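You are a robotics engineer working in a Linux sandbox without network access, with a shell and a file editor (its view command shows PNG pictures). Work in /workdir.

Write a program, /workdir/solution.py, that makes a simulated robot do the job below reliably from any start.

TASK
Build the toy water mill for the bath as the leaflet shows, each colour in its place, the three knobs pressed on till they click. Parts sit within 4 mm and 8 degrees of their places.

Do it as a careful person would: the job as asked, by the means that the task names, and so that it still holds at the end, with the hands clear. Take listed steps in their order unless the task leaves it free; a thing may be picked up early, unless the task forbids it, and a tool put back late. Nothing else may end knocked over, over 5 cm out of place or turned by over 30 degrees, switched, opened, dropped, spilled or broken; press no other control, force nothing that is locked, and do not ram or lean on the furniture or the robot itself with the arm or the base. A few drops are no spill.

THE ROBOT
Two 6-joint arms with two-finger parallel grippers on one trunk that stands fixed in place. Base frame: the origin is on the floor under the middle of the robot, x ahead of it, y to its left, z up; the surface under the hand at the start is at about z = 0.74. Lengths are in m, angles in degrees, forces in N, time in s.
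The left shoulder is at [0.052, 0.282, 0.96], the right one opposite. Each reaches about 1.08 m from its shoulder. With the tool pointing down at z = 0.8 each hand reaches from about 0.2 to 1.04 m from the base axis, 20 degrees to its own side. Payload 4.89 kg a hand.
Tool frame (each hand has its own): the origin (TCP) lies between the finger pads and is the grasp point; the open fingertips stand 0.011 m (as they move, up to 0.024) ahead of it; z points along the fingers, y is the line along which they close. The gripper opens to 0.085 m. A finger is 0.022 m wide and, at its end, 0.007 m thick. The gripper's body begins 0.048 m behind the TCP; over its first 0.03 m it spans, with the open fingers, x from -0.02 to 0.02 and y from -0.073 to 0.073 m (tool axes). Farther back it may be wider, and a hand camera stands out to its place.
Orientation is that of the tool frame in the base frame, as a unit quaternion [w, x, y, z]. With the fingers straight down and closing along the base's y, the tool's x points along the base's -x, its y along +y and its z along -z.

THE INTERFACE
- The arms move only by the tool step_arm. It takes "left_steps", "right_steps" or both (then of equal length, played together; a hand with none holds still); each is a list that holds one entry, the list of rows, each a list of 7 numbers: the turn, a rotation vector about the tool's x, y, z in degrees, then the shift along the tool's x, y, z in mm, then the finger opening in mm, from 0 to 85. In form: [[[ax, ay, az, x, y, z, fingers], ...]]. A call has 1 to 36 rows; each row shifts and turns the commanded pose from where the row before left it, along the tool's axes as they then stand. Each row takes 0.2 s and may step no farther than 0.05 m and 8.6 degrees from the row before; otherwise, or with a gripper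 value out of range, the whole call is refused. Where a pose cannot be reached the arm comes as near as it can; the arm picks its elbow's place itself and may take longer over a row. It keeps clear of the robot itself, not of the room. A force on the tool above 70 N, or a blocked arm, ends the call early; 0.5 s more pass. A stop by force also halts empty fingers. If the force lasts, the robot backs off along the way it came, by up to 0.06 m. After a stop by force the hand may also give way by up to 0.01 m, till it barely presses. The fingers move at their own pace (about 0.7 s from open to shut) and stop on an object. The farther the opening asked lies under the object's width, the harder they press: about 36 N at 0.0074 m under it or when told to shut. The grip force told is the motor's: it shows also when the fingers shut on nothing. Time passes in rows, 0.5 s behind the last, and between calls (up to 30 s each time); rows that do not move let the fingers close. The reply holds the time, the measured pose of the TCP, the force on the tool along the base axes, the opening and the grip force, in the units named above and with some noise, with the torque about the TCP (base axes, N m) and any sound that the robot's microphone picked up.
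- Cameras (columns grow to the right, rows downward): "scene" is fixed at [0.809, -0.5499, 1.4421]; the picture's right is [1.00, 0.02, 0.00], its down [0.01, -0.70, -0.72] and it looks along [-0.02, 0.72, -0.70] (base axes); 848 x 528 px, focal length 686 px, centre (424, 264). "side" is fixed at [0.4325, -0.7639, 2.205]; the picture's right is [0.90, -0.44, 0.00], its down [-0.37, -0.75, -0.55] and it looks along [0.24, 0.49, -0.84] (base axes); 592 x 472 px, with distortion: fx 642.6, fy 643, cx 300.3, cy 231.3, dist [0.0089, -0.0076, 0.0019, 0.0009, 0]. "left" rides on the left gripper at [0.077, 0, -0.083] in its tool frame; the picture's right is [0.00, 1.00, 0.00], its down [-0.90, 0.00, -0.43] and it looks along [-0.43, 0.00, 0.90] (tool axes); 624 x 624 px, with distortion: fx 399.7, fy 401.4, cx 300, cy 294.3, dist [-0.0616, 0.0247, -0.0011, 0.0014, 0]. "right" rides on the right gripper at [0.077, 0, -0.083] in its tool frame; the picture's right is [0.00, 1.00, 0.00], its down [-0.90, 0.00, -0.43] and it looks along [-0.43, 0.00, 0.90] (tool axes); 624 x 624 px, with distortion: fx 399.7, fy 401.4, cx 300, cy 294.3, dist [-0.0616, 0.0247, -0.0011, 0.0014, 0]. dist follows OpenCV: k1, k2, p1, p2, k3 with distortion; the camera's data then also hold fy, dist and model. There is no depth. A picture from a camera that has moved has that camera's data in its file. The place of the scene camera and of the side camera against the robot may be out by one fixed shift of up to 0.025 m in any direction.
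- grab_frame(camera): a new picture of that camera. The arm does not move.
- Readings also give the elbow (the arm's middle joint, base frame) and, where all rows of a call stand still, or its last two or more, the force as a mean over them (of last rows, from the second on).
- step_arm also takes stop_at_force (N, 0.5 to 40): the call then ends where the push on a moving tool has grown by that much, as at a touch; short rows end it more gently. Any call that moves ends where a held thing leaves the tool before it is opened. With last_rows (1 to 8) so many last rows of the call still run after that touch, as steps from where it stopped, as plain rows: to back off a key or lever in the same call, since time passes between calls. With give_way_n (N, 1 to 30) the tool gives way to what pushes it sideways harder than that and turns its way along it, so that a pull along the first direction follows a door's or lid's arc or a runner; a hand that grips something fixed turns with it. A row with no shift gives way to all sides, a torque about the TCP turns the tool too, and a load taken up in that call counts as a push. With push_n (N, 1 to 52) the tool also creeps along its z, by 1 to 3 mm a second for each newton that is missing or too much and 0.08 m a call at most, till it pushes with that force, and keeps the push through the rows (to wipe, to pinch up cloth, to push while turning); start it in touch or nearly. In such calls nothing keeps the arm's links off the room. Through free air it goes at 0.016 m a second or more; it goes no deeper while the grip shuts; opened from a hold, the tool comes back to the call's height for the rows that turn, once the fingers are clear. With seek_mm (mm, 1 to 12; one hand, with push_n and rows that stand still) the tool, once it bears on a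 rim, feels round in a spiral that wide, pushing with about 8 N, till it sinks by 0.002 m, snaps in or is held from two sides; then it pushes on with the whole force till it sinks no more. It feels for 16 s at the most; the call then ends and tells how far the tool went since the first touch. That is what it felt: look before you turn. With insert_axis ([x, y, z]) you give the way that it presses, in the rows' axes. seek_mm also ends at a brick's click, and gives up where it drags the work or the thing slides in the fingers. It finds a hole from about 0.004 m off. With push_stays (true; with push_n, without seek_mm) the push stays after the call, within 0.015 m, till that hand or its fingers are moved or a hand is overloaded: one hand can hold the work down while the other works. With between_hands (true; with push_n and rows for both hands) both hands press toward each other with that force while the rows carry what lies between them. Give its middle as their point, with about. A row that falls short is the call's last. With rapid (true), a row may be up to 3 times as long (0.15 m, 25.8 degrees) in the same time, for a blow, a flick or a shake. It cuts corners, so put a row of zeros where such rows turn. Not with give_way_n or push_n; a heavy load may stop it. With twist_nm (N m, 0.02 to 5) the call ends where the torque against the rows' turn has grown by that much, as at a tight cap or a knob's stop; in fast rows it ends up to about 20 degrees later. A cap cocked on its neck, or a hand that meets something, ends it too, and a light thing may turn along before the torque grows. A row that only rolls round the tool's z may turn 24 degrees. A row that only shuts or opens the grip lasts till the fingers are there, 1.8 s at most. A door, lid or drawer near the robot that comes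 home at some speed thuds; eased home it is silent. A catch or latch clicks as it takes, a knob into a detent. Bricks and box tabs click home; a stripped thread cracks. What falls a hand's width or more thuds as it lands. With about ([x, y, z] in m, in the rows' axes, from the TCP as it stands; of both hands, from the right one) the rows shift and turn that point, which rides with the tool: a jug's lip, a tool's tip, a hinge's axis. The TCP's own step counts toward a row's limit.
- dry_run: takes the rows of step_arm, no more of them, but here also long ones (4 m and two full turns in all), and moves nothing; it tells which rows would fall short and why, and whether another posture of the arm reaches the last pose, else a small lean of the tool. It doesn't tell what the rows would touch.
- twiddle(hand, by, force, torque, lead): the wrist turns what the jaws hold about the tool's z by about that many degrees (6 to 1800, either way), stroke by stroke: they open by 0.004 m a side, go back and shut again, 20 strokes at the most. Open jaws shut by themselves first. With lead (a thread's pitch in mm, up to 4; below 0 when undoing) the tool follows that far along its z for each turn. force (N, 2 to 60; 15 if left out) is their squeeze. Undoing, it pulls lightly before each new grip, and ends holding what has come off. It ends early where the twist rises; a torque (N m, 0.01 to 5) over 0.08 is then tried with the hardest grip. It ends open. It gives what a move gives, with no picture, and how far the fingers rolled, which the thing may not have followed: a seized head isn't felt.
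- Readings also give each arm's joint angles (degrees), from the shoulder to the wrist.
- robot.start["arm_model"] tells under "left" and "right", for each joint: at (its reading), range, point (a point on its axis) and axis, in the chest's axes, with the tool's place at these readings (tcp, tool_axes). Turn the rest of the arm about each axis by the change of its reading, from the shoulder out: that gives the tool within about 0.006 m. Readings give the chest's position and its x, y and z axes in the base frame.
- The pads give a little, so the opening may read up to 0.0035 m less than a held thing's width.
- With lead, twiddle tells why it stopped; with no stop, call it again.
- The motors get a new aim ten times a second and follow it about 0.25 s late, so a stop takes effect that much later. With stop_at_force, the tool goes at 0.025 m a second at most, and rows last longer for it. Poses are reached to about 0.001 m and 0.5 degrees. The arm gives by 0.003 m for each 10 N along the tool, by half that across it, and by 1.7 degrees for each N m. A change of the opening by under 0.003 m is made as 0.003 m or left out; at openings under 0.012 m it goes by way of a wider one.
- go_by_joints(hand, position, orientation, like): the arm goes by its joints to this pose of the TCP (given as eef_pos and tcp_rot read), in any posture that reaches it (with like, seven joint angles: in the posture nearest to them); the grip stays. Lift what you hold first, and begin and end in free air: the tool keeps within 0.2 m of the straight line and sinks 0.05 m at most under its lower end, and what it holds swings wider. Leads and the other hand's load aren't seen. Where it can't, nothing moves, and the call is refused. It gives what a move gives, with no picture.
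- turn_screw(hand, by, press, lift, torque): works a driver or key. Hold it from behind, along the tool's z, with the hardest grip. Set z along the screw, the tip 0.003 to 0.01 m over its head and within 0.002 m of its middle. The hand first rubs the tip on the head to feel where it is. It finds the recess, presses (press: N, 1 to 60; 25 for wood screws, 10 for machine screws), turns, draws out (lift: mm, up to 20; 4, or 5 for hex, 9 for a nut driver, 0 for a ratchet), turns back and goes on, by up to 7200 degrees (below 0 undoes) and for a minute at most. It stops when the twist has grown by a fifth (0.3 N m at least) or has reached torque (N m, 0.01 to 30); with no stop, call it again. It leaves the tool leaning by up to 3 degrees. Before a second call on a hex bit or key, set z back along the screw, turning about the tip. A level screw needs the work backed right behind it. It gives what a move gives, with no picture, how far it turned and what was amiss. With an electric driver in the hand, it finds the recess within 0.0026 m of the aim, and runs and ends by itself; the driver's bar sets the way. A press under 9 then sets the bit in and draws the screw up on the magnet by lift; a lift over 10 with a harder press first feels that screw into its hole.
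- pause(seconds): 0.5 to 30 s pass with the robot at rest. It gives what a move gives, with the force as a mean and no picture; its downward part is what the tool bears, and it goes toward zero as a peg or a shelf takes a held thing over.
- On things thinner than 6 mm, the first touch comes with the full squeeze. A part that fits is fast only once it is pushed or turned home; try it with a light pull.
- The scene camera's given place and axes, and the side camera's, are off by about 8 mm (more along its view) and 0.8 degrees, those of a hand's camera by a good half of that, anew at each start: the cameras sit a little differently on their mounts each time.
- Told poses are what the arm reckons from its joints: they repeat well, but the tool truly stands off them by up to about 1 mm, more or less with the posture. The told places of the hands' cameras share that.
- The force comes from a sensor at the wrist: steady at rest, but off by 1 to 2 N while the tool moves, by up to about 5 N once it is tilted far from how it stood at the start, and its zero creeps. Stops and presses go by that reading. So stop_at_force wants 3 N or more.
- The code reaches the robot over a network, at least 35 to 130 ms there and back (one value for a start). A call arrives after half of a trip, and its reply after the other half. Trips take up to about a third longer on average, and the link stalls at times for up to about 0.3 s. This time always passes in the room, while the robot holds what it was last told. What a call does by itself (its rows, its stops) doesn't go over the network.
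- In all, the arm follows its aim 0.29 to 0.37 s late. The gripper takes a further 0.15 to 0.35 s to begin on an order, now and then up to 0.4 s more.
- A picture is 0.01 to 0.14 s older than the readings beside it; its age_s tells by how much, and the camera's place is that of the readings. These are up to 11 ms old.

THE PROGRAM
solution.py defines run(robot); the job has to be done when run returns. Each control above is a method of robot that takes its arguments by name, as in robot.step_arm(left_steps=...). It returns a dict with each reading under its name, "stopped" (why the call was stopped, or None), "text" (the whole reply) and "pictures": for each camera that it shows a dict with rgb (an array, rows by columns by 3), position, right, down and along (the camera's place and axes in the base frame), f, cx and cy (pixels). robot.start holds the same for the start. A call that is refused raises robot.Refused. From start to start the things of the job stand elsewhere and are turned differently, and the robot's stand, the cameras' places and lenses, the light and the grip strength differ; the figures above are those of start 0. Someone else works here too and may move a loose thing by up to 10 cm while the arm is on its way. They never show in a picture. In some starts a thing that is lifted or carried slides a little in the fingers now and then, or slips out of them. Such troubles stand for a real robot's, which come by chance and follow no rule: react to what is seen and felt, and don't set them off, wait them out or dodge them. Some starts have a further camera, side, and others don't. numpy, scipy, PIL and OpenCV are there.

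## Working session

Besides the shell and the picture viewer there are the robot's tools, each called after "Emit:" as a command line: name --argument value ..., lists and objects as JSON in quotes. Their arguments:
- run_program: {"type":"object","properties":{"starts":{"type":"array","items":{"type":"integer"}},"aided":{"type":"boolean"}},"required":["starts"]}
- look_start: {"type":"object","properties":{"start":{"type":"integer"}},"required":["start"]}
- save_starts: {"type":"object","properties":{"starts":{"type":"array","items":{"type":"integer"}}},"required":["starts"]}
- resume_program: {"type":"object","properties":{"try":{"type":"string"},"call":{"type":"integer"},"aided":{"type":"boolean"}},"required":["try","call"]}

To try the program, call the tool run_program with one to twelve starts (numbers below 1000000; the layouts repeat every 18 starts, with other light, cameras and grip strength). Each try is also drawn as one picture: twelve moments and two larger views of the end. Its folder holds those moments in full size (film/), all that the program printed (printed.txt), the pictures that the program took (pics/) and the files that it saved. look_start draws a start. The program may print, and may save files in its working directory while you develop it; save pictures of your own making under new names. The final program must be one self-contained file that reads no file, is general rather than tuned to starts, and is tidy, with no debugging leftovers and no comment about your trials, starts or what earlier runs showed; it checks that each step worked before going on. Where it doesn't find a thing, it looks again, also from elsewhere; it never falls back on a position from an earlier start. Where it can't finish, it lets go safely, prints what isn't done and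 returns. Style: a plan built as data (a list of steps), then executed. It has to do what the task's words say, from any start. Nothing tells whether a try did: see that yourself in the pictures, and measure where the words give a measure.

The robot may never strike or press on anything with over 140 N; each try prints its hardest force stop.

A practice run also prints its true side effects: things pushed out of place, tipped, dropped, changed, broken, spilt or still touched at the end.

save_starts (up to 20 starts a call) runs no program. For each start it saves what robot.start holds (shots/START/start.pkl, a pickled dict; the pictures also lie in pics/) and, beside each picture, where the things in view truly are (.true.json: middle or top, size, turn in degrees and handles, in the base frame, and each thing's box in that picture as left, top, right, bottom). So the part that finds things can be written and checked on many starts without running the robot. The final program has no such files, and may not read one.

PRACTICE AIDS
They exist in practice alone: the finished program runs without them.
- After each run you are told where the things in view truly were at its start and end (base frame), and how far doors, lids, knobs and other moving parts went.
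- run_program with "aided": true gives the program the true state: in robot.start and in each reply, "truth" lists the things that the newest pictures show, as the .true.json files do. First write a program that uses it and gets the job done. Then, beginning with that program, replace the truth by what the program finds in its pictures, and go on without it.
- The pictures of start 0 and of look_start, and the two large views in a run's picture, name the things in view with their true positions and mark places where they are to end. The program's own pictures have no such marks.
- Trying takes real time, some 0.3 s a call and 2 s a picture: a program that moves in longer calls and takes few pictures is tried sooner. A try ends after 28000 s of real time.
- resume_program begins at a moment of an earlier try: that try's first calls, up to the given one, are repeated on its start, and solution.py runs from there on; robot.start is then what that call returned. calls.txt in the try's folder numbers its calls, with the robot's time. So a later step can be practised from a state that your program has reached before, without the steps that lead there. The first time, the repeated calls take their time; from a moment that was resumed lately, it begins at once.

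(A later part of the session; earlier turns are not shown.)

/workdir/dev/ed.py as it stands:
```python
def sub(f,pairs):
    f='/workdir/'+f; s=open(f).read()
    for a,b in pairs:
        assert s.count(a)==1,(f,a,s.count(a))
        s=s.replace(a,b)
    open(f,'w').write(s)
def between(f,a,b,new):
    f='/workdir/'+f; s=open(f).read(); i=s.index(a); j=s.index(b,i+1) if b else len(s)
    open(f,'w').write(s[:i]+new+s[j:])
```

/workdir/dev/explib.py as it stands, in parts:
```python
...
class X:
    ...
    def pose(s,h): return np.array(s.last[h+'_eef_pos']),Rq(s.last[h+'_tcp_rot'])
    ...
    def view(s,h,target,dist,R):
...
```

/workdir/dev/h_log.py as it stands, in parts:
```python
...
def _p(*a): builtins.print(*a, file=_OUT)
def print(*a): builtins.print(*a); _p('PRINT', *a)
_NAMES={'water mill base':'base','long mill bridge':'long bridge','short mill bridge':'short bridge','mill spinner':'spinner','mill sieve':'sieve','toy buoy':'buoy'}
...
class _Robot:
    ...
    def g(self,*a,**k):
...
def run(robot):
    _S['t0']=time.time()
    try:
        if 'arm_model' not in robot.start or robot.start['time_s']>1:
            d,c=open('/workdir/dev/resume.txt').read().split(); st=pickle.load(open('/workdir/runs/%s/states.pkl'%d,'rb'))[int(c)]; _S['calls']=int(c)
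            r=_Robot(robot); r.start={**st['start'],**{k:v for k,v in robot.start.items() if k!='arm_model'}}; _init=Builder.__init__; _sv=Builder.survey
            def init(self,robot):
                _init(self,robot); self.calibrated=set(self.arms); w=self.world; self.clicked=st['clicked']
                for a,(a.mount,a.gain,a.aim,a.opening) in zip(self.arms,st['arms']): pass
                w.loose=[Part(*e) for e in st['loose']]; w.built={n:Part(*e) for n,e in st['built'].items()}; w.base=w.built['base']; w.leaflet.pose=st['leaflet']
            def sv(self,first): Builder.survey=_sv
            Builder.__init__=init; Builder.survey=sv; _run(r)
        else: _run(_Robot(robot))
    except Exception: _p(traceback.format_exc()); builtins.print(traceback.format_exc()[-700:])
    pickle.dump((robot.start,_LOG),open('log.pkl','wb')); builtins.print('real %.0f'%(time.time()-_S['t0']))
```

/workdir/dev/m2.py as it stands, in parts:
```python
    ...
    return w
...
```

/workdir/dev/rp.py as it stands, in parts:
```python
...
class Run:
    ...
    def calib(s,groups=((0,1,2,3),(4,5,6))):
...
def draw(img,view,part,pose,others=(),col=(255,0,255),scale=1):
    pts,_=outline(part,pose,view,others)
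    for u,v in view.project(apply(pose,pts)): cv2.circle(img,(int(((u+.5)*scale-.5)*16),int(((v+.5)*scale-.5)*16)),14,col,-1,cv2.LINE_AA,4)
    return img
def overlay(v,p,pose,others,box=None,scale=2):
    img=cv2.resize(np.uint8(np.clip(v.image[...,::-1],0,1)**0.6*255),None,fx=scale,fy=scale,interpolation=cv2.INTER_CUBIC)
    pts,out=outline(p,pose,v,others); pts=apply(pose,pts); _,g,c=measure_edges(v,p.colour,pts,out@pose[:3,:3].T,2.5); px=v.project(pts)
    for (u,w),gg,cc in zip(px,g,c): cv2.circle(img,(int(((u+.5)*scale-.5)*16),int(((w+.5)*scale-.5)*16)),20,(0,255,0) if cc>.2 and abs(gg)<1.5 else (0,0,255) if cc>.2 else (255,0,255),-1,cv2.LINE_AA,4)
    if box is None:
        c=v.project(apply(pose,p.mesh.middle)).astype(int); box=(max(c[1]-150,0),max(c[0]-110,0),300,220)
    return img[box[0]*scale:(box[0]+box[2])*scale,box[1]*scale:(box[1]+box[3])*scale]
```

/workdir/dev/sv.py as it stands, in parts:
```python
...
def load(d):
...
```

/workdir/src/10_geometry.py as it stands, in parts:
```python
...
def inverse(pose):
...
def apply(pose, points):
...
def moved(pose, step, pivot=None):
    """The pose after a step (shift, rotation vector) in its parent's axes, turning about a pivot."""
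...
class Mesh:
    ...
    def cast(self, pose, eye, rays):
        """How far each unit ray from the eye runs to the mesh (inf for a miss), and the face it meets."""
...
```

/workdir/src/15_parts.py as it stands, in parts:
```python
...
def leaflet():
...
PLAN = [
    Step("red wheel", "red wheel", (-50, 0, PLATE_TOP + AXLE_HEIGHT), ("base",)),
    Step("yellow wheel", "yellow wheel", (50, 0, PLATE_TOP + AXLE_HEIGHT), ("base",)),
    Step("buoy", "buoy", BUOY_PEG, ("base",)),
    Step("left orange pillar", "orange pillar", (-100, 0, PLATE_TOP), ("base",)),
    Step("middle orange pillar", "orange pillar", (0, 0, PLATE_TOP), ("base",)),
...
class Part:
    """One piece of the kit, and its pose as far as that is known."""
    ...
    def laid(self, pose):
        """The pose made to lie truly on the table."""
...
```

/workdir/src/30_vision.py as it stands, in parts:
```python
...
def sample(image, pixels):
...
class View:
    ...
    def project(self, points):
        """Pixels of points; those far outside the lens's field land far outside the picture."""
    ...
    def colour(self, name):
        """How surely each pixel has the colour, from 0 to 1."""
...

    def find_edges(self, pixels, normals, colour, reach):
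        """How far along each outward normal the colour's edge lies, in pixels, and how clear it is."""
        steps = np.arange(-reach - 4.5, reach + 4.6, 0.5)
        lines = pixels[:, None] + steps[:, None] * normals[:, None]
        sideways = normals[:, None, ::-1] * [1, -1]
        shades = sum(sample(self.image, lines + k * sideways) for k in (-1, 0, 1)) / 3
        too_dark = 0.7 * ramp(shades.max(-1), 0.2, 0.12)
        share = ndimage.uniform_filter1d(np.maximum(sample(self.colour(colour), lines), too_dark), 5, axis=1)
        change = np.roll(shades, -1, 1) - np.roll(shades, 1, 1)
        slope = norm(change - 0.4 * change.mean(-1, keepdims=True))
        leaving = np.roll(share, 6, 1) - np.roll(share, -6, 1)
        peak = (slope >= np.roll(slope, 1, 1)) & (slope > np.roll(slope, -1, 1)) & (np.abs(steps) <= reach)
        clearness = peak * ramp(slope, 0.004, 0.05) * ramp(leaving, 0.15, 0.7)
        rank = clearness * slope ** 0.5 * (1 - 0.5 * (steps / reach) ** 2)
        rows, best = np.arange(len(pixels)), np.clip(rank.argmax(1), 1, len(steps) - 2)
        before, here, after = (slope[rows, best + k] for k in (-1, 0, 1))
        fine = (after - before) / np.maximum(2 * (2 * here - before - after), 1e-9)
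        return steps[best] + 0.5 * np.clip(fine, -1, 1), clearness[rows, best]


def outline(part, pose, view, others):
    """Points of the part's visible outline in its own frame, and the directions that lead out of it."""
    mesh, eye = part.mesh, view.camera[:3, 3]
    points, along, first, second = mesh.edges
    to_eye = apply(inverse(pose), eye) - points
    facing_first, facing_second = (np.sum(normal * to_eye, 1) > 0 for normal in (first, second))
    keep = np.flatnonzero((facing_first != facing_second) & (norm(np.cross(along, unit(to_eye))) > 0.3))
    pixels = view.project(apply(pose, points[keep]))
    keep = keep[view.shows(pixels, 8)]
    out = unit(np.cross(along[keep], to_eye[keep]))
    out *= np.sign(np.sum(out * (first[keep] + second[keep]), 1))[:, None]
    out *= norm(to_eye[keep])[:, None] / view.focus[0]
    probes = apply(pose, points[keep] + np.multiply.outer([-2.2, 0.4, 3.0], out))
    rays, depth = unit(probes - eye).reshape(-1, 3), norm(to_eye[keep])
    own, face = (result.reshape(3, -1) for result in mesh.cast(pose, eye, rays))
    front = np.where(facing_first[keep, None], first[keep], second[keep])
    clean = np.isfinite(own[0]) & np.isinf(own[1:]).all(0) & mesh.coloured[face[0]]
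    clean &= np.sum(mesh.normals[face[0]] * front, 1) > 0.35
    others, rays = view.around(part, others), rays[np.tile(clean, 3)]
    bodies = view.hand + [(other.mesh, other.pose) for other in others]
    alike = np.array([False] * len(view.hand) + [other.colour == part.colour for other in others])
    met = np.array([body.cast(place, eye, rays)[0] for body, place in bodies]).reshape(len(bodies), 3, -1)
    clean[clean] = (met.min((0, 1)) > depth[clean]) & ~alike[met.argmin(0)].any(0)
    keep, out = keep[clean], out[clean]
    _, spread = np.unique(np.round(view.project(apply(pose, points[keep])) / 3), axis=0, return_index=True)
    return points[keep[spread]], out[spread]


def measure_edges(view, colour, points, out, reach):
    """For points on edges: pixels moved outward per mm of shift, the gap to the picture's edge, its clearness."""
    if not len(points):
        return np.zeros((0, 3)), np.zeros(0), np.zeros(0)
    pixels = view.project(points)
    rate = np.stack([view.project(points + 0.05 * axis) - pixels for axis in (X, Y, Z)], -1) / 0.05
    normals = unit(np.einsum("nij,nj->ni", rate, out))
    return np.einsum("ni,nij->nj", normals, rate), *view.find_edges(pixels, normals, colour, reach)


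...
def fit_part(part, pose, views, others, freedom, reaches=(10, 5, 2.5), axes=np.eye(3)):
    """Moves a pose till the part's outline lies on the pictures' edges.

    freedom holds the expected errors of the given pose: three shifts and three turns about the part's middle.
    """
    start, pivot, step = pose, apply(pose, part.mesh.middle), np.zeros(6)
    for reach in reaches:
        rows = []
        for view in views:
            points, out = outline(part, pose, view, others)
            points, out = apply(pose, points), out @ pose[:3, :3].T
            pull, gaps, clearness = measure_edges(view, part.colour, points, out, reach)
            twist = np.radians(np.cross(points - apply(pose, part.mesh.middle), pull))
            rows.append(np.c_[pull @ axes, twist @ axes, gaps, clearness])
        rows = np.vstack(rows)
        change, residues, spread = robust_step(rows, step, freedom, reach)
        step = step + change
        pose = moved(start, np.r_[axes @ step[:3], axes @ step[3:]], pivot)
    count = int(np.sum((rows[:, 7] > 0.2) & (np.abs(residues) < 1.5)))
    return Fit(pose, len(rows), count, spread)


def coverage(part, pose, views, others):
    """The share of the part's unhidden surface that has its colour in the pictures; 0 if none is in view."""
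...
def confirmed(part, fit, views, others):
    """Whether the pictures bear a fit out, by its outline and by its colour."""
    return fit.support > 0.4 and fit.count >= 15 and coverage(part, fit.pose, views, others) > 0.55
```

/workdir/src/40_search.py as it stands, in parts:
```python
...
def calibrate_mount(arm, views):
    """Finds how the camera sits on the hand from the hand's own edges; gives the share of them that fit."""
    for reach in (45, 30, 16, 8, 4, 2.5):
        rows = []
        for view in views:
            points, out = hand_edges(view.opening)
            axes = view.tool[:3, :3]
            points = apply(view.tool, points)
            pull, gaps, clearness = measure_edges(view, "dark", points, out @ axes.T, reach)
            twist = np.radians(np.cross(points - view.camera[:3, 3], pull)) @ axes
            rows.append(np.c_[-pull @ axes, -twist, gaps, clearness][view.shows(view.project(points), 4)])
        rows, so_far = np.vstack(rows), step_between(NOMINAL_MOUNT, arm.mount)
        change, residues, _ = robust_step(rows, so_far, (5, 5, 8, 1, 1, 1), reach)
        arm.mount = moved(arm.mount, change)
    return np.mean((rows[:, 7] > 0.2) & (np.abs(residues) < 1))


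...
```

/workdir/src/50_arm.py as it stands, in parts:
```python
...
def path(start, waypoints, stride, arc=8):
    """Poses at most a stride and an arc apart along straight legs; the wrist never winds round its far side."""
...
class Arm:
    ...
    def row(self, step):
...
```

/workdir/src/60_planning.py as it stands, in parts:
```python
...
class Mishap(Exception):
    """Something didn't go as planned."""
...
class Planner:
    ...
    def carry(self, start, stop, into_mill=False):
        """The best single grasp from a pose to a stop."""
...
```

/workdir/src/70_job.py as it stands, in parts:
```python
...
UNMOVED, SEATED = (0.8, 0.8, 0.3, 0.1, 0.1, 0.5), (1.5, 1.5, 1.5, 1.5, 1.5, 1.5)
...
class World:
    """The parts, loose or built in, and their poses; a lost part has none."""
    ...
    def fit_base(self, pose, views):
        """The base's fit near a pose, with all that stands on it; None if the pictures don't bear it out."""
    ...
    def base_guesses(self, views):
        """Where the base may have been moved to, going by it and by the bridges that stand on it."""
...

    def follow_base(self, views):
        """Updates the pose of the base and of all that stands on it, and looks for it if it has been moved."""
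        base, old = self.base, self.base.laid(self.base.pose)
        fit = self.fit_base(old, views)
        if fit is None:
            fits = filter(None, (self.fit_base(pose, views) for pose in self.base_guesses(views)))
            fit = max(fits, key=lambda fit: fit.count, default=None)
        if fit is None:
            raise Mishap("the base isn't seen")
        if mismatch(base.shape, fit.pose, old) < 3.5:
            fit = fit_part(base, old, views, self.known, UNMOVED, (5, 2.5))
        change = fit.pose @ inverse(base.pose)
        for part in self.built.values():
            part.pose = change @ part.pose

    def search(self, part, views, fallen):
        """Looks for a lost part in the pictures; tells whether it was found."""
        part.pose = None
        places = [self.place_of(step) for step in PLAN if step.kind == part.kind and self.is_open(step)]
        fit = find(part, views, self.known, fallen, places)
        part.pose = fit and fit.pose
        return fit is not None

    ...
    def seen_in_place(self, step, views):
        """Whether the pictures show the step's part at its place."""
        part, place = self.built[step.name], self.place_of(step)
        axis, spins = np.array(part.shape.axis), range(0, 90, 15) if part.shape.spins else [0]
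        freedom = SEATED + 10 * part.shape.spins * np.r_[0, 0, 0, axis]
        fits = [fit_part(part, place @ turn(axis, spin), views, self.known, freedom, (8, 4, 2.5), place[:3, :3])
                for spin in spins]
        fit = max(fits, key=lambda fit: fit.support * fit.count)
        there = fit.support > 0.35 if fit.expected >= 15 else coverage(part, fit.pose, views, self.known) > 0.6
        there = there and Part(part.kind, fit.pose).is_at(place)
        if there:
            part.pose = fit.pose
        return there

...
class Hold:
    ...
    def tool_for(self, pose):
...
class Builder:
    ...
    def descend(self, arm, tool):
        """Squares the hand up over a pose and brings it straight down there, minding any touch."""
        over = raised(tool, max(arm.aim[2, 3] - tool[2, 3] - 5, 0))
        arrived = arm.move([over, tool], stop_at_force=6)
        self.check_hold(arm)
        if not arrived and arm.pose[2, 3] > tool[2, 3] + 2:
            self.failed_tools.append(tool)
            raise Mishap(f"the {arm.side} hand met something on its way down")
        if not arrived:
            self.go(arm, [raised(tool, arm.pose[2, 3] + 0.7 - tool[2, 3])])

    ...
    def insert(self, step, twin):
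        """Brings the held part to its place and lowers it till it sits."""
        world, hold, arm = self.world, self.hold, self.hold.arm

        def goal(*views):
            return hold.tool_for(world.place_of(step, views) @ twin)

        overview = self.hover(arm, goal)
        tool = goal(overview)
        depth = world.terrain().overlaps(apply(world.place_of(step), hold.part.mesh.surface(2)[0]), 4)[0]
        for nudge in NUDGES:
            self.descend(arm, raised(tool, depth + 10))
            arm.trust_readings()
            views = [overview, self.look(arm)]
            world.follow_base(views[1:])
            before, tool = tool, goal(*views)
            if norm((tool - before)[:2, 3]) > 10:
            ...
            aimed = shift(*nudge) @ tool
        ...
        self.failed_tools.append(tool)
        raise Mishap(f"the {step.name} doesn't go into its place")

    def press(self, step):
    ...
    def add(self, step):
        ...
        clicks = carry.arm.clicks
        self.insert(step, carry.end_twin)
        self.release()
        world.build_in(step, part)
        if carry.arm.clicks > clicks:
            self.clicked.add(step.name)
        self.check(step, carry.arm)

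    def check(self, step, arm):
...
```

```bash
cd /workdir; cat > /tmp/e5.py <<'E'
import sys; sys.path.insert(0,'/workdir/dev')
from ed import *
sub('src/30_vision.py',[('''    def find_edges(self, pixels, normals, colour, reach):
        """How far along each outward normal the colour's edge lies, in pixels, and how clear it is."""
''','''    def find_edges(self, pixels, normals, colour, backdrops, reach):
        """How far along each outward normal the colour ends or its backdrop's begins, in pixels, and how clearly."""
'''),
('''        share = ndimage.uniform_filter1d(np.maximum(sample(self.colour(colour), lines), too_dark), 5, axis=1)
''','''        shares = np.array([np.maximum(sample(self.colour(colour), lines), too_dark), np.ones_like(too_dark)])
        for backdrop in set(backdrops) - {None}:
            shares[1, backdrops == backdrop] -= sample(self.colour(backdrop), lines[backdrops == backdrop])
        shares = ndimage.uniform_filter1d(shares, 5, axis=2)
        leaving = (np.roll(shares, 6, 2) - np.roll(shares, -6, 2)).max(0)
'''),
('''        leaving = np.roll(share, 6, 1) - np.roll(share, -6, 1)
''',''),
('''    """Points of the part's visible outline in its own frame, and the directions that lead out of it."""''',
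 '''    """Points of the part's visible outline, the directions that lead out of it, and the colours behind them."""'''),
('''    alike = np.array([False] * len(view.hand) + [other.colour == part.colour for other in others])
    met = np.array([body.cast(place, eye, rays)[0] for body, place in bodies]).reshape(len(bodies), 3, -1)
    clean[clean] = (met.min((0, 1)) > depth[clean]) & ~alike[met.argmin(0)].any(0)
    keep, out = keep[clean], out[clean]
    _, spread = np.unique(np.round(view.project(apply(pose, points[keep])) / 3), axis=0, return_index=True)
    return points[keep[spread]], out[spread]
''','''    met = np.array([body.cast(place, eye, rays)[0] for body, place in bodies]).reshape(len(bodies), 3, -1)
    behind = np.array([None] * len(view.hand) + [other.colour for other in others])[met.argmin(0)]
    free = (met.min((0, 1)) > depth[clean]) & (behind != part.colour).all(0)
    points, out = apply(pose, points[keep[clean][free]]), out[clean][free] @ pose[:3, :3].T
    _, spread = np.unique(np.round(view.project(points) / 3), axis=0, return_index=True)
    return points[spread], out[spread], behind[-1, free][spread]
'''),
('def measure_edges(view, colour, points, out, reach):','def measure_edges(view, colour, reach, points, out, backdrops=()):'),
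('view.find_edges(pixels, normals, colour, reach)','view.find_edges(pixels, normals, colour, backdrops, reach)'),
('''            points, out = outline(part, pose, view, others)
            points, out = apply(pose, points), out @ pose[:3, :3].T
            pull, gaps, clearness = measure_edges(view, part.colour, points, out, reach)
''','''            points, out, backdrops = outline(part, pose, view, others)
            pull, gaps, clearness = measure_edges(view, part.colour, reach, points, out, backdrops)
''')])
sub('src/40_search.py',[('measure_edges(view, "dark", points, out @ axes.T, reach)','measure_edges(view, "dark", reach, points, out @ axes.T)')])
between('src/70_job.py','    def follow_base(self, views):','    def search(self, part, views, fallen):','''    def follow_base(self, views):
        """Updates the pose of the base and of all that stands on it, and looks for it if it has been moved."""
        base, old = self.base, self.base.laid(self.base.pose)
        fit = fit_part(base, old, views, self.known, UNMOVED, (6, 3, 2.5))
        if fit.support < 0.7 or not confirmed(base, fit, views, self.known):
            fits = filter(None, (self.fit_base(pose, views) for pose in [old, *self.base_guesses(views)]))
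            fit = max(fits, key=lambda fit: fit.count * fit.support, default=None)
        if fit is None:
            raise Mishap("the base isn't seen")
        change = fit.pose @ inverse(base.pose)
        for part in self.built.values():
            part.pose = change @ part.pose

''')
sub('src/70_job.py',[('''        self.failed_tools.append(tool)
        raise Mishap(f"the {step.name} doesn't go into its place")
''','''        raise Mishap(f"the {step.name} doesn't go into its place")
'''),('''        self.insert(step, carry.end_twin)
''','''        try:
            self.insert(step, carry.end_twin)
        except Mishap:
            if self.hold:
                self.failed_tools.append(self.hold.tool_for(place @ carry.end_twin))
            raise
''')])
sub('dev/rp.py',[("pts,out=outline(p,pose,v,others); pts=apply(pose,pts); _,g,c=measure_edges(v,p.colour,pts,out@pose[:3,:3].T,2.5)","pts,out,bk=outline(p,pose,v,others); _,g,c=measure_edges(v,p.colour,2.5,pts,out,bk)"),
("pts,_=outline(part,pose,view,others)\n    for u,v in view.project(apply(pose,pts))","pts=outline(part,pose,view,others)[0]\n    for u,v in view.project(pts)")])
E
python3 /tmp/e5.py; cd dev; cat >> rp.py <<'E'
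def world_at(R,call):
    s=pickle.load(open(R.dir+'/states.pkl','rb'))[call]
    w=World(); w.leaflet.pose=s['leaflet'];w.loose=[Part(*e) for e in s['loose']]; w.built={n:Part(*e) for n,e in s['built'].items()}; w.base=w.built['base']; return w
E
cat > m3.py <<'E'
from rp import *
# re-do the checks of a run; also with the part absent (view before the part was brought)
for run in sys.argv[1:]:
    R=Run(run).calib(); st=pickle.load(open(R.dir+'/states.pkl','rb')); calls=sorted(st); row=[]
    for c0,c in zip(calls,calls[1:]):
        new=[n for n in st[c]['built'] if n not in st[c0]['built']]
        if not new: continue
        w=world_at(R,c); step=[s for s in PLAN if s.name==new[0]][0]; p=w.built[step.name]
        i=[k for k,a in enumerate(R.at) if a<=c][-1-step.clicks]; V=[R.V[i]]
        f=fit_part(p,p.pose,V,w.known,SEATED,(8,4,2.5))
        j=[k for k,a in enumerate(R.at) if a<=c0][-1]; g=fit_part(p,p.pose,[R.V[j]],w.known,SEATED,(8,4,2.5))
        row.append('%s %d/%d (%d/%d %.1f)'%(step.name[-12:],f.count,f.expected,g.count,g.expected,coverage(p,g.pose,[R.V[j]],w.known)))
    print(run,'; '.join(row))
E
python3 m3.py 010_start1 010_start2 010_start7 010_start8
```

```text
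010_start1 red wheel 81/82 (0/26 0.0); yellow wheel 88/88 (0/51 0.0); buoy 66/66 (0/66 0.0); range pillar 78/78 (0/0 0.0); range pillar 84/94 (0/0 0.0); urple pillar 81/96 (0/18 0.0); long bridge 301/329 (6/163 0.2); pink wheel 89/89 (17/78 0.0); spinner 77/77 (2/18 0.0); small funnel 62/67 (6/56 0.0); red knob 51/58 (9/34 0.0); green pillar 108/111 (0/0 0.0); green pillar 54/56 (14/80 0.1); short bridge 192/196 (0/0 0.0); t white knob 54/54 (0/24 0.0); e white knob 49/49 (0/31 0.0); large funnel 86/92 (10/96 0.0)
010_start2 red wheel 73/75 (0/23 0.0); yellow wheel 82/82 (3/83 0.0); buoy 65/65 (0/59 0.0); range pillar 93/97 (0/2 0.0)
010_start7 red wheel 77/79 (0/20 0.0); yellow wheel 102/104 (2/66 0.0); buoy 70/72 (0/82 0.0); range pillar 89/93 (0/0 0.0); range pillar 94/99 (1/41 0.0); urple pillar 100/105 (3/18 0.0); long bridge 306/332 (3/134 0.2); pink wheel 104/105 (14/77 0.0); spinner 81/88 (0/13 0.0); small funnel 55/66 (1/48 0.0); red knob 51/59 (1/19 0.0); green pillar 98/101 (0/0 0.0); green pillar 80/81 (6/20 0.7); short bridge 219/219 (9/165 0.0); t white knob 49/49 (0/35 0.0); e white knob 46/46 (0/29 0.0); large funnel 85/102 (1/99 0.0)
010_start8 red wheel 63/63 (0/21 0.0); yellow wheel 90/91 (0/35 0.0); buoy 67/68 (0/77 0.0); range pillar 103/106 (1/10 0.0); range pillar 78/81 (1/59 0.0); urple pillar 89/97 (16/58 0.0); long bridge 285/334 (4/162 0.2); pink wheel 97/100 (7/79 0.0); spinner 69/70 (0/0 0.0); small funnel 38/64 (0/47 0.0); red knob 47/59 (4/32 0.0); green pillar 93/97 (0/0 0.0); green pillar 104/107 (18/42 0.5); short bridge 210/231 (7/209 0.0); t white knob 58/58 (0/40 0.0); e white knob 55/55 (2/33 0.1); large funnel 94/98 (5/99 0.0)
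```

```bash
cd /workdir; cat > /tmp/e6.py <<'E'
import sys; sys.path.insert(0,'/workdir/dev')
from ed import *
sub('src/30_vision.py',[("fit.support > 0.4 and fit.count >= 15 and coverage(part, fit.pose, views, others) > 0.55","fit.support > 0.4 and fit.count >= 15 and fit.support * coverage(part, fit.pose, views, others) > 0.3")])
sub('src/70_job.py',[("there = fit.support > 0.35 if","there = fit.support > 0.45 if")])
sub('dev/h_log.py',[("def print(*a): builtins.print(*a); _p('PRINT', *a)","def print(*a): builtins.print(*a); _p('PRINT', *a)")])
E
python3 /tmp/e6.py; cd dev; python3 m2.py | awk '{printf "%s | ", $0} END {print ""}'; cd ..; python3 dev/build.py dev/h_log.py
```

```text
11 7 |    (0, 0, 0) [-0.2  -0.06 -0.05] 0.4 |    (20, 0, 1) [-0.14 -0.05 -0.18] 6.7 |    (40, -30, 8) [-0.14 -0.05 -0.18] 6.8 |    (-60, 60, -15) [-0.14 -0.05 -0.18] 6.6 | 18 7 |    (0, 0, 0) [ 0.04 -0.09 -0.05] 0.3 |    (20, 0, 1) [ 0.11 -0.1  -0.2 ] 10.6 |    (40, -30, 8) [ 0.11 -0.1  -0.2 ] 10.1 |    (-60, 60, -15) [ 0.11 -0.1  -0.2 ] 9.9 | 11 1 |    (0, 0, 0) [-0.1   0.16  0.06] 0.0 |    (20, 0, 1) [-0.11  0.19  0.06] 1.0 |    (40, -30, 8) [-0.09  0.18  0.06] 1.0 |    (-60, 60, -15) [-0.09  0.18  0.06] 0.9 | 11 1 |    (0, 0, 0) [-0.16  0.34  0.06] 0.0 |    (20, 0, 1) [-0.15  0.36  0.06] 1.0 |    (40, -30, 8) [-0.18  0.36  0.06] 1.0 |    (-60, 60, -15) [-0.18  0.36  0.06] 0.9 | 17 1 |    (0, 0, 0) [-0.56  0.04 -0.04] 0.1 |    (20, 0, 1) [-0.57  0.05 -0.07] 1.9 |    (40, -30, 8) [-0.57  0.05 -0.07] 2.1 |    (-60, 60, -15) [-0.57  0.05 -0.07] 1.9 | 6 1 |    (0, 0, 0) [-0.3  -0.43 -0.05] 0.0 |    (20, 0, 1) [-0.27 -0.49 -0.14] 0.7 |    (40, -30, 8) the base isn't seen |    (-60, 60, -15) the base isn't seen | 
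1983 lines
```

Emit:
run_program --starts '[2,4,5,6,9,10,11,12]' --aided true

```text
start 2: the program ran to its end; ended at 391 s after 151 calls; force stops 0; side effects: none; picture: runs/011_start2/film.png
truly, at the start (base frame, m): water mill base middle [0.87, 0.15, 0.768], turned -90.0 degrees; orange mill pillar middle [0.84, 0.347, 0.789], turned -82.0 degrees; green mill pillar middle [0.921, -0.025, 0.786], turned -100.0 degrees; orange mill pillar middle [0.896, 0.36, 0.789], turned -98.0 degrees; green mill pillar middle [0.873, -0.052, 0.786], turned -108.0 degrees; purple mill pillar middle [0.906, 0.418, 0.794], turned -102.0 degrees; red paddle wheel middle [0.922, 0.489, 0.766], turned -116.0 degrees; yellow paddle wheel middle [0.667, 0.323, 0.766], turned -102.0 degrees; pink paddle wheel middle [0.906, -0.16, 0.766], turned -90.0 degrees; long mill bridge middle [0.66, 0.133, 0.765], turned -100.0 degrees; short mill bridge middle [0.744, -0.162, 0.744], turned -83.0 degrees; mill spinner middle [0.773, -0.029, 0.747], turned -97.0 degrees; small mill funnel middle [0.824, -0.12, 0.758], turned -107.0 degrees; large mill funnel middle [0.771, 0.342, 0.762], turned -72.0 degrees; mill sieve middle [0.711, 0.473, 0.753], turned -52.0 degrees; toy buoy middle [0.761, 0.044, 0.763], turned -122.0 degrees
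truly, at the end (base frame, m): water mill base middle [0.87, 0.15, 0.768], turned -90.0 degrees; orange mill pillar middle [0.869, 0.249, 0.803], turned -76.0 degrees; green mill pillar middle [0.921, -0.025, 0.786], turned -100.0 degrees; orange mill pillar middle [0.87, 0.149, 0.803], turned 161.0 degrees; green mill pillar middle [0.873, -0.052, 0.786], turned -108.0 degrees; purple mill pillar middle [0.87, 0.05, 0.808], turned -175.0 degrees; red paddle wheel middle [0.87, 0.199, 0.788], turned 90.0 degrees; yellow paddle wheel middle [0.87, 0.099, 0.788], turned -90.0 degrees; pink paddle wheel middle [0.906, -0.16, 0.766], turned -90.0 degrees; long mill bridge middle [0.87, 0.15, 0.853], turned -89.0 degrees; short mill bridge middle [0.744, -0.162, 0.744], turned -83.0 degrees; mill spinner middle [0.773, -0.029, 0.747], turned -97.0 degrees; small mill funnel middle [0.824, -0.12, 0.758], turned -107.0 degrees; large mill funnel middle [0.771, 0.342, 0.762], turned -72.0 degrees; mill sieve middle [0.711, 0.473, 0.753], turned -52.0 degrees; toy buoy middle [0.826, 0.061, 0.778], turned -91.0 degrees
buoy: the fingers missed the buoy
long bridge: the base isn't seen
long bridge: there is no room to set the long bridge down
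long bridge: there is no room to set the long bridge down
long bridge: there is no room to set the long bridge down
long bridge: there is no room to set the long bridge down
long bridge: there is no room to set the long bridge down
long bridge: there is no room to set the long bridge down
long bridge: there is no room to set the long bridge down
Not done: long bridge, pink wheel, spinner, small funnel, red knob, left green pillar, middle green pillar, short bridge, left white knob, middle white knob, large funnel, sieve
real 377

start 4: the program ran to its end; ended at 730 s after 312 calls; force stops 0; side effects: none; picture: runs/011_start4/film.png
truly, at the start (base frame, m): water mill base middle [0.874, 0.141, 0.768], turned -90.0 degrees; orange mill pillar middle [0.871, 0.336, 0.789], turned -73.0 degrees; green mill pillar middle [0.988, -0.043, 0.786], turned -68.0 degrees; orange mill pillar middle [0.926, 0.331, 0.789], turned -75.0 degrees; green mill pillar middle [0.864, -0.051, 0.786], turned -128.0 degrees; purple mill pillar middle [0.912, 0.386, 0.794], turned -105.0 degrees; red paddle wheel middle [0.81, 0.471, 0.766], turned -114.0 degrees; yellow paddle wheel middle [0.685, 0.321, 0.766], turned -87.0 degrees; pink paddle wheel middle [0.967, -0.16, 0.766], turned -98.0 degrees; long mill bridge middle [0.665, 0.13, 0.765], turned -96.0 degrees; short mill bridge middle [0.672, -0.125, 0.744], turned -97.0 degrees; mill spinner middle [0.779, -0.045, 0.747], turned -74.0 degrees; small mill funnel middle [0.796, -0.143, 0.758], turned -102.0 degrees; large mill funnel middle [0.786, 0.332, 0.762], turned -91.0 degrees; mill sieve middle [0.667, 0.46, 0.753], turned -76.0 degrees; toy buoy middle [0.767, 0.032, 0.763], turned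 -109.0 degrees
truly, at the end (base frame, m): water mill base middle [0.873, 0.142, 0.768], turned -90.0 degrees; orange mill pillar middle [0.872, 0.242, 0.803], turned -121.0 degrees; green mill pillar middle [0.873, 0.142, 0.882], turned -39.0 degrees; orange mill pillar middle [0.873, 0.142, 0.803], turned -108.0 degrees; green mill pillar middle [0.872, 0.242, 0.882], turned -6.0 degrees; purple mill pillar middle [0.874, 0.042, 0.808], turned -165.0 degrees; red paddle wheel middle [0.873, 0.191, 0.788], turned -90.0 degrees; yellow paddle wheel middle [0.874, 0.091, 0.788], turned -90.0 degrees; pink paddle wheel middle [0.874, 0.193, 0.87], turned -90.0 degrees; long mill bridge middle [0.874, 0.143, 0.853], turned -90.0 degrees; short mill bridge middle [0.873, 0.192, 0.914], turned -89.0 degrees; mill spinner middle [0.874, 0.043, 0.843], turned -90.0 degrees; small mill funnel middle [0.874, 0.092, 0.846], turned -146.0 degrees; large mill funnel middle [0.786, 0.332, 0.762], turned -91.0 degrees; mill sieve middle [0.667, 0.46, 0.753], turned -76.0 degrees; toy buoy middle [0.83, 0.053, 0.778], turned -108.0 degrees
long bridge: the long bridge doesn't go into its place
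short bridge: the base isn't seen
short bridge: no free way was found
short bridge: no free way was found
short bridge: no free way was found
short bridge: no free way was found
short bridge: no free way was found
short bridge: no free way was found
short bridge: no free way was found
Not done: short bridge, left white knob, middle white knob, large funnel, sieve
real 674

start 5: the program ran to its end; ended at 741 s after 333 calls; force stops 0; side effects: none; picture: runs/011_start5/film.png
truly, at the start (base frame, m): water mill base middle [0.908, 0.146, 0.768], turned -81.0 degrees; orange mill pillar middle [0.855, 0.343, 0.789], turned -129.0 degrees; green mill pillar middle [0.941, -0.062, 0.786], turned -78.0 degrees; orange mill pillar middle [0.988, 0.33, 0.789], turned -123.0 degrees; green mill pillar middle [0.831, -0.054, 0.786], turned -95.0 degrees; purple mill pillar middle [0.985, 0.418, 0.794], turned -122.0 degrees; red paddle wheel middle [0.893, 0.479, 0.766], turned -89.0 degrees; yellow paddle wheel middle [0.694, 0.32, 0.766], turned -76.0 degrees; pink paddle wheel middle [0.928, -0.168, 0.766], turned -95.0 degrees; long mill bridge middle [0.685, 0.146, 0.765], turned -91.0 degrees; short mill bridge middle [0.694, -0.105, 0.744], turned -102.0 degrees; mill spinner middle [0.775, -0.035, 0.747], turned -90.0 degrees; small mill funnel middle [0.842, -0.136, 0.758], turned -91.0 degrees; large mill funnel middle [0.779, 0.361, 0.762], turned -79.0 degrees; mill sieve middle [0.641, 0.434, 0.753], turned -97.0 degrees; toy buoy middle [0.744, 0.037, 0.763], turned -91.0 degrees
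truly, at the end (base frame, m): water mill base middle [0.908, 0.148, 0.768], turned -81.0 degrees; orange mill pillar middle [0.893, 0.247, 0.803], turned 179.0 degrees; green mill pillar middle [0.908, 0.148, 0.882], turned -115.0 degrees; orange mill pillar middle [0.908, 0.148, 0.803], turned 165.0 degrees; green mill pillar middle [0.893, 0.247, 0.882], turned -122.0 degrees; purple mill pillar middle [0.924, 0.049, 0.808], turned -166.0 degrees; red paddle wheel middle [0.9, 0.197, 0.788], turned -81.0 degrees; yellow paddle wheel middle [0.915, 0.098, 0.788], turned -81.0 degrees; pink paddle wheel middle [0.901, 0.196, 0.87], turned -81.0 degrees; long mill bridge middle [0.909, 0.147, 0.853], turned -81.0 degrees; short mill bridge middle [0.901, 0.198, 0.914], turned -81.0 degrees; mill spinner middle [0.924, 0.048, 0.843], turned -82.0 degrees; small mill funnel middle [0.917, 0.097, 0.846], turned -100.0 degrees; large mill funnel middle [0.901, 0.198, 0.932], turned -139.0 degrees; mill sieve middle [0.9, 0.198, 0.957], turned -119.0 degrees; toy buoy middle [0.878, 0.054, 0.778], turned -62.0 degrees
The water mill is built.
real 786

start 6: the program ran to its end; ended at 775 s after 349 calls; force stops 0; side effects: none; picture: runs/011_start6/film.png
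truly, at the start (base frame, m): water mill base middle [0.86, 0.144, 0.768], turned -89.0 degrees; orange mill pillar middle [0.881, 0.341, 0.789], turned -93.0 degrees; green mill pillar middle [0.996, -0.042, 0.786], turned -112.0 degrees; orange mill pillar middle [1.016, 0.32, 0.789], turned -107.0 degrees; green mill pillar middle [0.908, -0.066, 0.786], turned -63.0 degrees; purple mill pillar middle [0.903, 0.405, 0.794], turned -95.0 degrees; red paddle wheel middle [0.924, 0.477, 0.766], turned -106.0 degrees; yellow paddle wheel middle [0.695, 0.345, 0.766], turned -88.0 degrees; pink paddle wheel middle [0.937, -0.136, 0.766], turned -66.0 degrees; long mill bridge middle [0.691, 0.165, 0.765], turned -95.0 degrees; short mill bridge middle [0.663, -0.051, 0.744], turned -101.0 degrees; mill spinner middle [0.758, -0.051, 0.747], turned -82.0 degrees; small mill funnel middle [0.799, -0.142, 0.758], turned -121.0 degrees; large mill funnel middle [0.79, 0.377, 0.762], turned -91.0 degrees; mill sieve middle [0.698, 0.45, 0.753], turned -68.0 degrees; toy buoy middle [0.858, -0.039, 0.763], turned -88.0 degrees
truly, at the end (base frame, m): water mill base middle [0.86, 0.143, 0.768], turned -89.0 degrees; orange mill pillar middle [0.858, 0.243, 0.803], turned -46.0 degrees; green mill pillar middle [0.86, 0.143, 0.882], turned -81.0 degrees; orange mill pillar middle [0.86, 0.143, 0.803], turned -166.0 degrees; green mill pillar middle [0.858, 0.243, 0.882], turned -78.0 degrees; purple mill pillar middle [0.862, 0.044, 0.808], turned -164.0 degrees; red paddle wheel middle [0.859, 0.194, 0.788], turned 91.0 degrees; yellow paddle wheel middle [0.86, 0.093, 0.788], turned -89.0 degrees; pink paddle wheel middle [0.859, 0.193, 0.87], turned -89.0 degrees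; long mill bridge middle [0.86, 0.143, 0.853], turned -89.0 degrees; short mill bridge middle [0.859, 0.193, 0.914], turned -89.0 degrees; mill spinner middle [0.862, 0.044, 0.843], turned -89.0 degrees; small mill funnel middle [0.861, 0.093, 0.846], turned -148.0 degrees; large mill funnel middle [0.858, 0.193, 0.932], turned -154.0 degrees; mill sieve middle [0.858, 0.193, 0.957], turned -93.0 degrees; toy buoy middle [0.817, 0.054, 0.778], turned -86.0 degrees
pink wheel: the fingers missed the pink wheel
The water mill is built.
real 768

start 9: the program ran to its end; ended at 673 s after 313 calls; force stops 0; side effects: none; picture: runs/011_start9/film.png
truly, at the start (base frame, m): water mill base middle [0.896, 0.136, 0.768], turned -90.0 degrees; orange mill pillar middle [0.854, 0.32, 0.789], turned -120.0 degrees; green mill pillar middle [0.904, -0.036, 0.786], turned -109.0 degrees; orange mill pillar middle [0.926, 0.379, 0.789], turned -54.0 degrees; green mill pillar middle [0.849, -0.04, 0.786], turned -102.0 degrees; purple mill pillar middle [1.014, 0.329, 0.794], turned -106.0 degrees; red paddle wheel middle [0.838, 0.442, 0.766], turned -70.0 degrees; yellow paddle wheel middle [0.678, 0.353, 0.766], turned -96.0 degrees; pink paddle wheel middle [0.895, -0.127, 0.766], turned -76.0 degrees; long mill bridge middle [0.667, 0.175, 0.765], turned -98.0 degrees; short mill bridge middle [0.687, -0.118, 0.744], turned -74.0 degrees; mill spinner middle [0.783, -0.034, 0.747], turned -82.0 degrees; small mill funnel middle [0.799, -0.107, 0.758], turned -101.0 degrees; large mill funnel middle [0.768, 0.326, 0.762], turned -101.0 degrees; mill sieve middle [0.758, 0.477, 0.753], turned -92.0 degrees; toy buoy middle [0.769, 0.035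, 0.763], turned -104.0 degrees
truly, at the end (base frame, m): water mill base middle [0.896, 0.137, 0.768], turned -90.0 degrees; orange mill pillar middle [0.895, 0.237, 0.803], turned -159.0 degrees; green mill pillar middle [0.895, 0.237, 0.882], turned -151.0 degrees; orange mill pillar middle [0.896, 0.137, 0.803], turned -137.0 degrees; green mill pillar middle [0.896, 0.137, 0.882], turned -179.0 degrees; purple mill pillar middle [0.897, 0.037, 0.808], turned -167.0 degrees; red paddle wheel middle [0.896, 0.186, 0.788], turned -90.0 degrees; yellow paddle wheel middle [0.897, 0.086, 0.788], turned -89.0 degrees; pink paddle wheel middle [0.897, 0.186, 0.87], turned -90.0 degrees; long mill bridge middle [0.896, 0.136, 0.853], turned -90.0 degrees; short mill bridge middle [0.896, 0.187, 0.914], turned -89.0 degrees; mill spinner middle [0.897, 0.036, 0.843], turned -89.0 degrees; small mill funnel middle [0.897, 0.086, 0.846], turned -160.0 degrees; large mill funnel middle [0.896, 0.187, 0.932], turned -150.0 degrees; mill sieve middle [0.895, 0.187, 0.957], turned -127.0 degrees; toy buoy middle [0.853, 0.048, 0.778], turned -27.0 degrees
The water mill is built.
real 693

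start 10: the program ran to its end; ended at 1034 s after 422 calls; force stops 0; side effects: wm knob1 on the floor; picture: runs/011_start10/film.png
truly, at the start (base frame, m): water mill base middle [0.864, 0.155, 0.768], turned -91.0 degrees; orange mill pillar middle [0.865, 0.354, 0.789], turned -54.0 degrees; green mill pillar middle [0.928, -0.034, 0.786], turned -90.0 degrees; orange mill pillar middle [0.921, 0.376, 0.789], turned -95.0 degrees; green mill pillar middle [0.839, -0.017, 0.786], turned -112.0 degrees; purple mill pillar middle [0.998, 0.33, 0.794], turned -63.0 degrees; red paddle wheel middle [0.802, 0.463, 0.766], turned -108.0 degrees; yellow paddle wheel middle [0.662, 0.357, 0.766], turned -106.0 degrees; pink paddle wheel middle [0.891, -0.12, 0.766], turned -89.0 degrees; long mill bridge middle [0.652, 0.164, 0.765], turned -91.0 degrees; short mill bridge middle [0.689, -0.086, 0.744], turned -89.0 degrees; mill spinner middle [0.772, -0.045, 0.747], turned -92.0 degrees; small mill funnel middle [0.77, -0.116, 0.758], turned -86.0 degrees; large mill funnel middle [0.755, 0.349, 0.762], turned -96.0 degrees; mill sieve middle [0.694, 0.445, 0.753], turned -88.0 degrees; toy buoy middle [0.739, 0.05, 0.763], turned -105.0 degrees
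truly, at the end (base frame, m): water mill base middle [0.864, 0.156, 0.768], turned -92.0 degrees; orange mill pillar middle [0.866, 0.256, 0.803], turned -137.0 degrees; green mill pillar middle [0.864, 0.156, 0.882], turned -136.0 degrees; orange mill pillar middle [0.864, 0.156, 0.803], turned -164.0 degrees; green mill pillar middle [0.866, 0.256, 0.882], turned -76.0 degrees; purple mill pillar middle [0.861, 0.056, 0.808], turned -143.0 degrees; red paddle wheel middle [0.864, 0.206, 0.788], turned -92.0 degrees; yellow paddle wheel middle [0.862, 0.106, 0.788], turned -92.0 degrees; pink paddle wheel middle [0.866, 0.206, 0.87], turned -91.0 degrees; long mill bridge middle [0.864, 0.156, 0.853], turned -92.0 degrees; short mill bridge middle [0.778, 0.197, 0.751], turned -92.0 degrees; mill spinner middle [0.861, 0.055, 0.843], turned -91.0 degrees; small mill funnel middle [0.948, 0.129, 0.757], turned 155.0 degrees; large mill funnel middle [0.755, 0.349, 0.762], turned -96.0 degrees; mill sieve middle [0.694, 0.445, 0.753], turned -88.0 degrees; toy buoy middle [0.817, 0.069, 0.778], turned -88.0 degrees
purple pillar: the purple pillar slipped out of the fingers
short bridge: the short bridge slipped out of the fingers
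short bridge: the short bridge can't be grasped where it lies
short bridge: the short bridge can't be grasped where it lies
short bridge: the short bridge can't be grasped where it lies
short bridge: the short bridge can't be grasped where it lies
short bridge: the short bridge can't be grasped where it lies
short bridge: the short bridge can't be grasped where it lies
short bridge: the short bridge can't be grasped where it lies
Not done: short bridge, left white knob, middle white knob, large funnel, sieve
real 912

start 11: the program ran to its end; ended at 759 s after 336 calls; force stops 0; side effects: none; picture: runs/011_start11/film.png
truly, at the start (base frame, m): water mill base middle [0.887, 0.154, 0.768], turned -96.0 degrees; orange mill pillar middle [0.764, 0.284, 0.789], turned -95.0 degrees; green mill pillar middle [0.995, 0.054, 0.786], turned -74.0 degrees; orange mill pillar middle [0.942, 0.352, 0.789], turned -93.0 degrees; green mill pillar middle [0.901, -0.024, 0.786], turned -84.0 degrees; purple mill pillar middle [0.924, 0.395, 0.794], turned -54.0 degrees; red paddle wheel middle [0.805, 0.472, 0.766], turned -87.0 degrees; yellow paddle wheel middle [0.677, 0.349, 0.766], turned -81.0 degrees; pink paddle wheel middle [0.927, -0.171, 0.766], turned -65.0 degrees; long mill bridge middle [0.695, 0.166, 0.765], turned -90.0 degrees; short mill bridge middle [0.656, -0.066, 0.744], turned -99.0 degrees; mill spinner middle [0.758, -0.026, 0.747], turned -84.0 degrees; small mill funnel middle [0.812, -0.148, 0.758], turned -120.0 degrees; large mill funnel middle [0.808, 0.38, 0.762], turned -99.0 degrees; mill sieve middle [0.718, 0.49, 0.753], turned -93.0 degrees; toy buoy middle [0.758, 0.039, 0.763], turned -80.0 degrees
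truly, at the end (base frame, m): water mill base middle [0.887, 0.154, 0.768], turned -96.0 degrees; orange mill pillar middle [0.887, 0.154, 0.803], turned 179.0 degrees; green mill pillar middle [0.897, 0.253, 0.882], turned -111.0 degrees; orange mill pillar middle [0.897, 0.254, 0.803], turned -96.0 degrees; green mill pillar middle [0.887, 0.154, 0.882], turned -48.0 degrees; purple mill pillar middle [0.876, 0.055, 0.808], turned -127.0 degrees; red paddle wheel middle [0.892, 0.203, 0.788], turned -96.0 degrees; yellow paddle wheel middle [0.881, 0.105, 0.788], turned -96.0 degrees; pink paddle wheel middle [0.892, 0.204, 0.87], turned -96.0 degrees; long mill bridge middle [0.887, 0.155, 0.853], turned -96.0 degrees; short mill bridge middle [0.892, 0.204, 0.914], turned 84.0 degrees; mill spinner middle [0.876, 0.055, 0.843], turned -96.0 degrees; small mill funnel middle [0.882, 0.105, 0.846], turned -136.0 degrees; large mill funnel middle [0.892, 0.204, 0.932], turned -151.0 degrees; mill sieve middle [0.893, 0.204, 0.957], turned -108.0 degrees; toy buoy middle [0.833, 0.071, 0.778], turned 0.0 degrees
The water mill is built.
real 757

start 12: the program ran to its end; ended at 937 s after 417 calls; force stops 0; side effects: none; picture: runs/011_start12/film.png
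truly, at the start (base frame, m): water mill base middle [0.905, 0.145, 0.768], turned -88.0 degrees; orange mill pillar middle [0.838, 0.361, 0.789], turned -89.0 degrees; green mill pillar middle [0.906, -0.046, 0.786], turned -70.0 degrees; orange mill pillar middle [0.889, 0.342, 0.789], turned -116.0 degrees; green mill pillar middle [0.954, -0.056, 0.786], turned -78.0 degrees; purple mill pillar middle [0.928, 0.384, 0.794], turned -91.0 degrees; red paddle wheel middle [0.783, 0.445, 0.766], turned -85.0 degrees; yellow paddle wheel middle [0.69, 0.341, 0.766], turned -106.0 degrees; pink paddle wheel middle [0.969, -0.142, 0.766], turned -62.0 degrees; long mill bridge middle [0.669, 0.159, 0.765], turned -88.0 degrees; short mill bridge middle [0.758, -0.155, 0.744], turned -90.0 degrees; mill spinner middle [0.771, 0.025, 0.747], turned -55.0 degrees; small mill funnel middle [0.869, -0.14, 0.758], turned -104.0 degrees; large mill funnel middle [0.773, 0.33, 0.762], turned -95.0 degrees; mill sieve middle [0.689, 0.473, 0.753], turned -91.0 degrees; toy buoy middle [0.845, -0.047, 0.763], turned -119.0 degrees
truly, at the end (base frame, m): water mill base middle [0.906, 0.145, 0.768], turned -88.0 degrees; orange mill pillar middle [0.905, 0.145, 0.803], turned -157.0 degrees; green mill pillar middle [0.902, 0.245, 0.882], turned -60.0 degrees; orange mill pillar middle [0.901, 0.245, 0.803], turned -170.0 degrees; green mill pillar middle [0.906, 0.145, 0.882], turned -99.0 degrees; purple mill pillar middle [0.91, 0.045, 0.808], turned -145.0 degrees; red paddle wheel middle [0.904, 0.195, 0.788], turned -88.0 degrees; yellow paddle wheel middle [0.907, 0.095, 0.788], turned -87.0 degrees; pink paddle wheel middle [0.904, 0.195, 0.87], turned -87.0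 degrees; long mill bridge middle [0.906, 0.144, 0.853], turned -87.0 degrees; short mill bridge middle [0.903, 0.195, 0.914], turned -88.0 degrees; mill spinner middle [0.91, 0.045, 0.843], turned 2.0 degrees; small mill funnel middle [0.909, 0.095, 0.846], turned -116.0 degrees; large mill funnel middle [0.903, 0.195, 0.932], turned -159.0 degrees; mill sieve middle [0.903, 0.196, 0.957], turned -124.0 degrees; toy buoy middle [0.865, 0.055, 0.778], turned -70.0 degrees
red knob: the red knob didn't click
short bridge: the short bridge slipped out of the fingers
large funnel: the fingers missed the large funnel
The water mill is built.
real 895
```

```bash
cd /workdir; python3 dev/summ.py 011 | cut -c1-400 | grep -v "no room\|no free way\|can't be grasped\|^ *$"; grep -h "heard" runs/011_start10/out.txt | cut -c1-170
```

```text
011_start10 rwhe:-1.0 ywhe:-1.2 buo:0.1 lopil:0.1 mopil:0.8 ppil:<thud> 
   !purple pillar: the purple pillar slipped out of the fingers
   ppil:-0.6 lbri:-0.9 pwhe:-1.0 spi:-0.4 sfun:0.5 rkno:1.9 <snap> lgpil:0.0 mgpil:0.0 sbri:<thud> 
   !short bridge: the short bridge slipped out of the fingers
   <thud,> 
   !Not done: short bridge, left white knob, middle white knob, large funnel, sieve
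011_start11 rwhe:-1.2 ywhe:-1.2 buo:0.1 lopil:-0.4 mopil:0.0 ppil:-0.6 lbri:-0.2 [put] pwhe:-0.9 spi:0.1 sfun:0.2 rkno:2.0 <snap> lgpil:0.8 mgpil:-0.2 sbri:-0.2 lwkno:1.7 <snap> mwkno:1.6 <snap> lfun:-0.3 sie:[slid -1.99 -0.04],3.0,2.4
011_start12 rwhe:-1.3 ywhe:-0.8 buo:0.0 lopil:-0.7 mopil:-0.3 ppil:-0.6 lbri:-0.2 [put] pwhe:-0.8 spi:-0.1 sfun:0.2 rkno:2.0 
   !red knob: the red knob didn't click
   <snap> lgpil:0.3 mgpil:-0.3 sbri 
   !short bridge: the short bridge slipped out of the fingers
   sbri:0.2 lwkno:1.8 <snap> mwkno:2.0 <snap> 
   !large funnel: the fingers missed the large funnel
   lfun:0.2 sie:0.8
011_start2 rwhe:-0.7 ywhe:-0.8 
   !buoy: the fingers missed the buoy
   buo:0.5 lopil:-0.7 mopil:-0.3 ppil:-0.6 lbri 
   !long bridge: the base isn't seen
   !Not done: long bridge, pink wheel, spinner, small funnel, red knob, left green pillar, mid
011_start4 rwhe:-0.5 ywhe:-1.0 buo:0.1 lopil:-0.2 mopil:0.1 ppil:-0.2 lbri:24.2,24.2,24.4,24.2,24.1,24.3 
   !long bridge: the long bridge doesn't go into its place
   [put] lbri:-0.4 pwhe:-0.6 spi:-0.5 sfun:0.3 rkno:2.0 <snap> lgpil:0.1 mgpil:-0.3 sbri 
   !short bridge: the base isn't seen
   [put] 
   [put] 
   [put] 
   [put] 
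   [put] 
   [put] 
   [put] 
   [put] 
   !Not done: short bridge, left white knob, middle white knob, large funnel, sieve
011_start5 rwhe:-1.0 ywhe:-0.8 buo:-0.3 lopil:-0.2 mopil:-0.5 ppil:-0.1 lbri:-0.4 [put] pwhe:-0.9 spi:0.1 sfun:0.1 rkno:2.2 <snap> lgpil:0.0 mgpil:0.2 sbri:-0.4 lwkno:1.8 <snap> mwkno:1.7 <snap> lfun:0.2 sie:0.2
011_start6 rwhe:-1.2 ywhe:-0.3 buo:-0.2 lopil:0.0 mopil:0.1 ppil:0.0 lbri:0.0 
   !pink wheel: the fingers missed the pink wheel
   pwhe:-0.8 spi:-0.1 sfun:0.7 rkno:2.2 <snap> lgpil:-0.1 mgpil:-0.7 sbri:0.4 lwkno:2.1 <snap> mwkno:2.0 <snap> lfun:0.5 sie:0.9
011_start9 rwhe:-1.0 ywhe:-0.8 buo:0.0 lopil:-0.2 mopil:-0.3 ppil:-0.3 lbri:-0.3 pwhe:-0.5 spi:-0.1 sfun:0.5 rkno:1.8 <snap> lgpil:-0.1 mgpil:0.3 sbri:0.0 lwkno:1.6 <snap> mwkno:1.8 <snap> lfun:0.1 sie:0.6
  #101 t260 l n16  [894.7 126.7 913.5] F [-0.4, 0.5, 0.0] w 15.2 heard: thud stopped in row 11 (left hand): the held thing left the tool; the commanded pose is now the me
  #220 t517 l n4  [859.   56.  895.1] F [-1.93, 1.35, 23.13] w 0.0 heard: snap g-p [ -0.8   0.4 -13.4]
  #259 t604 l n22  [864.5 207.7 972.2] F [-0.1, 0.5, 0.5] w 42.0 heard: thud stopped in row 21 (left hand): the held thing left the tool; the commanded pose is now the me
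  #260 t608 l n18  [710.4 170.  989.2] F [0.17, 0.35, 0.28] w 85.3 heard: thud, thud, thud, thud g-p [-0.4  0.   0.8]
```

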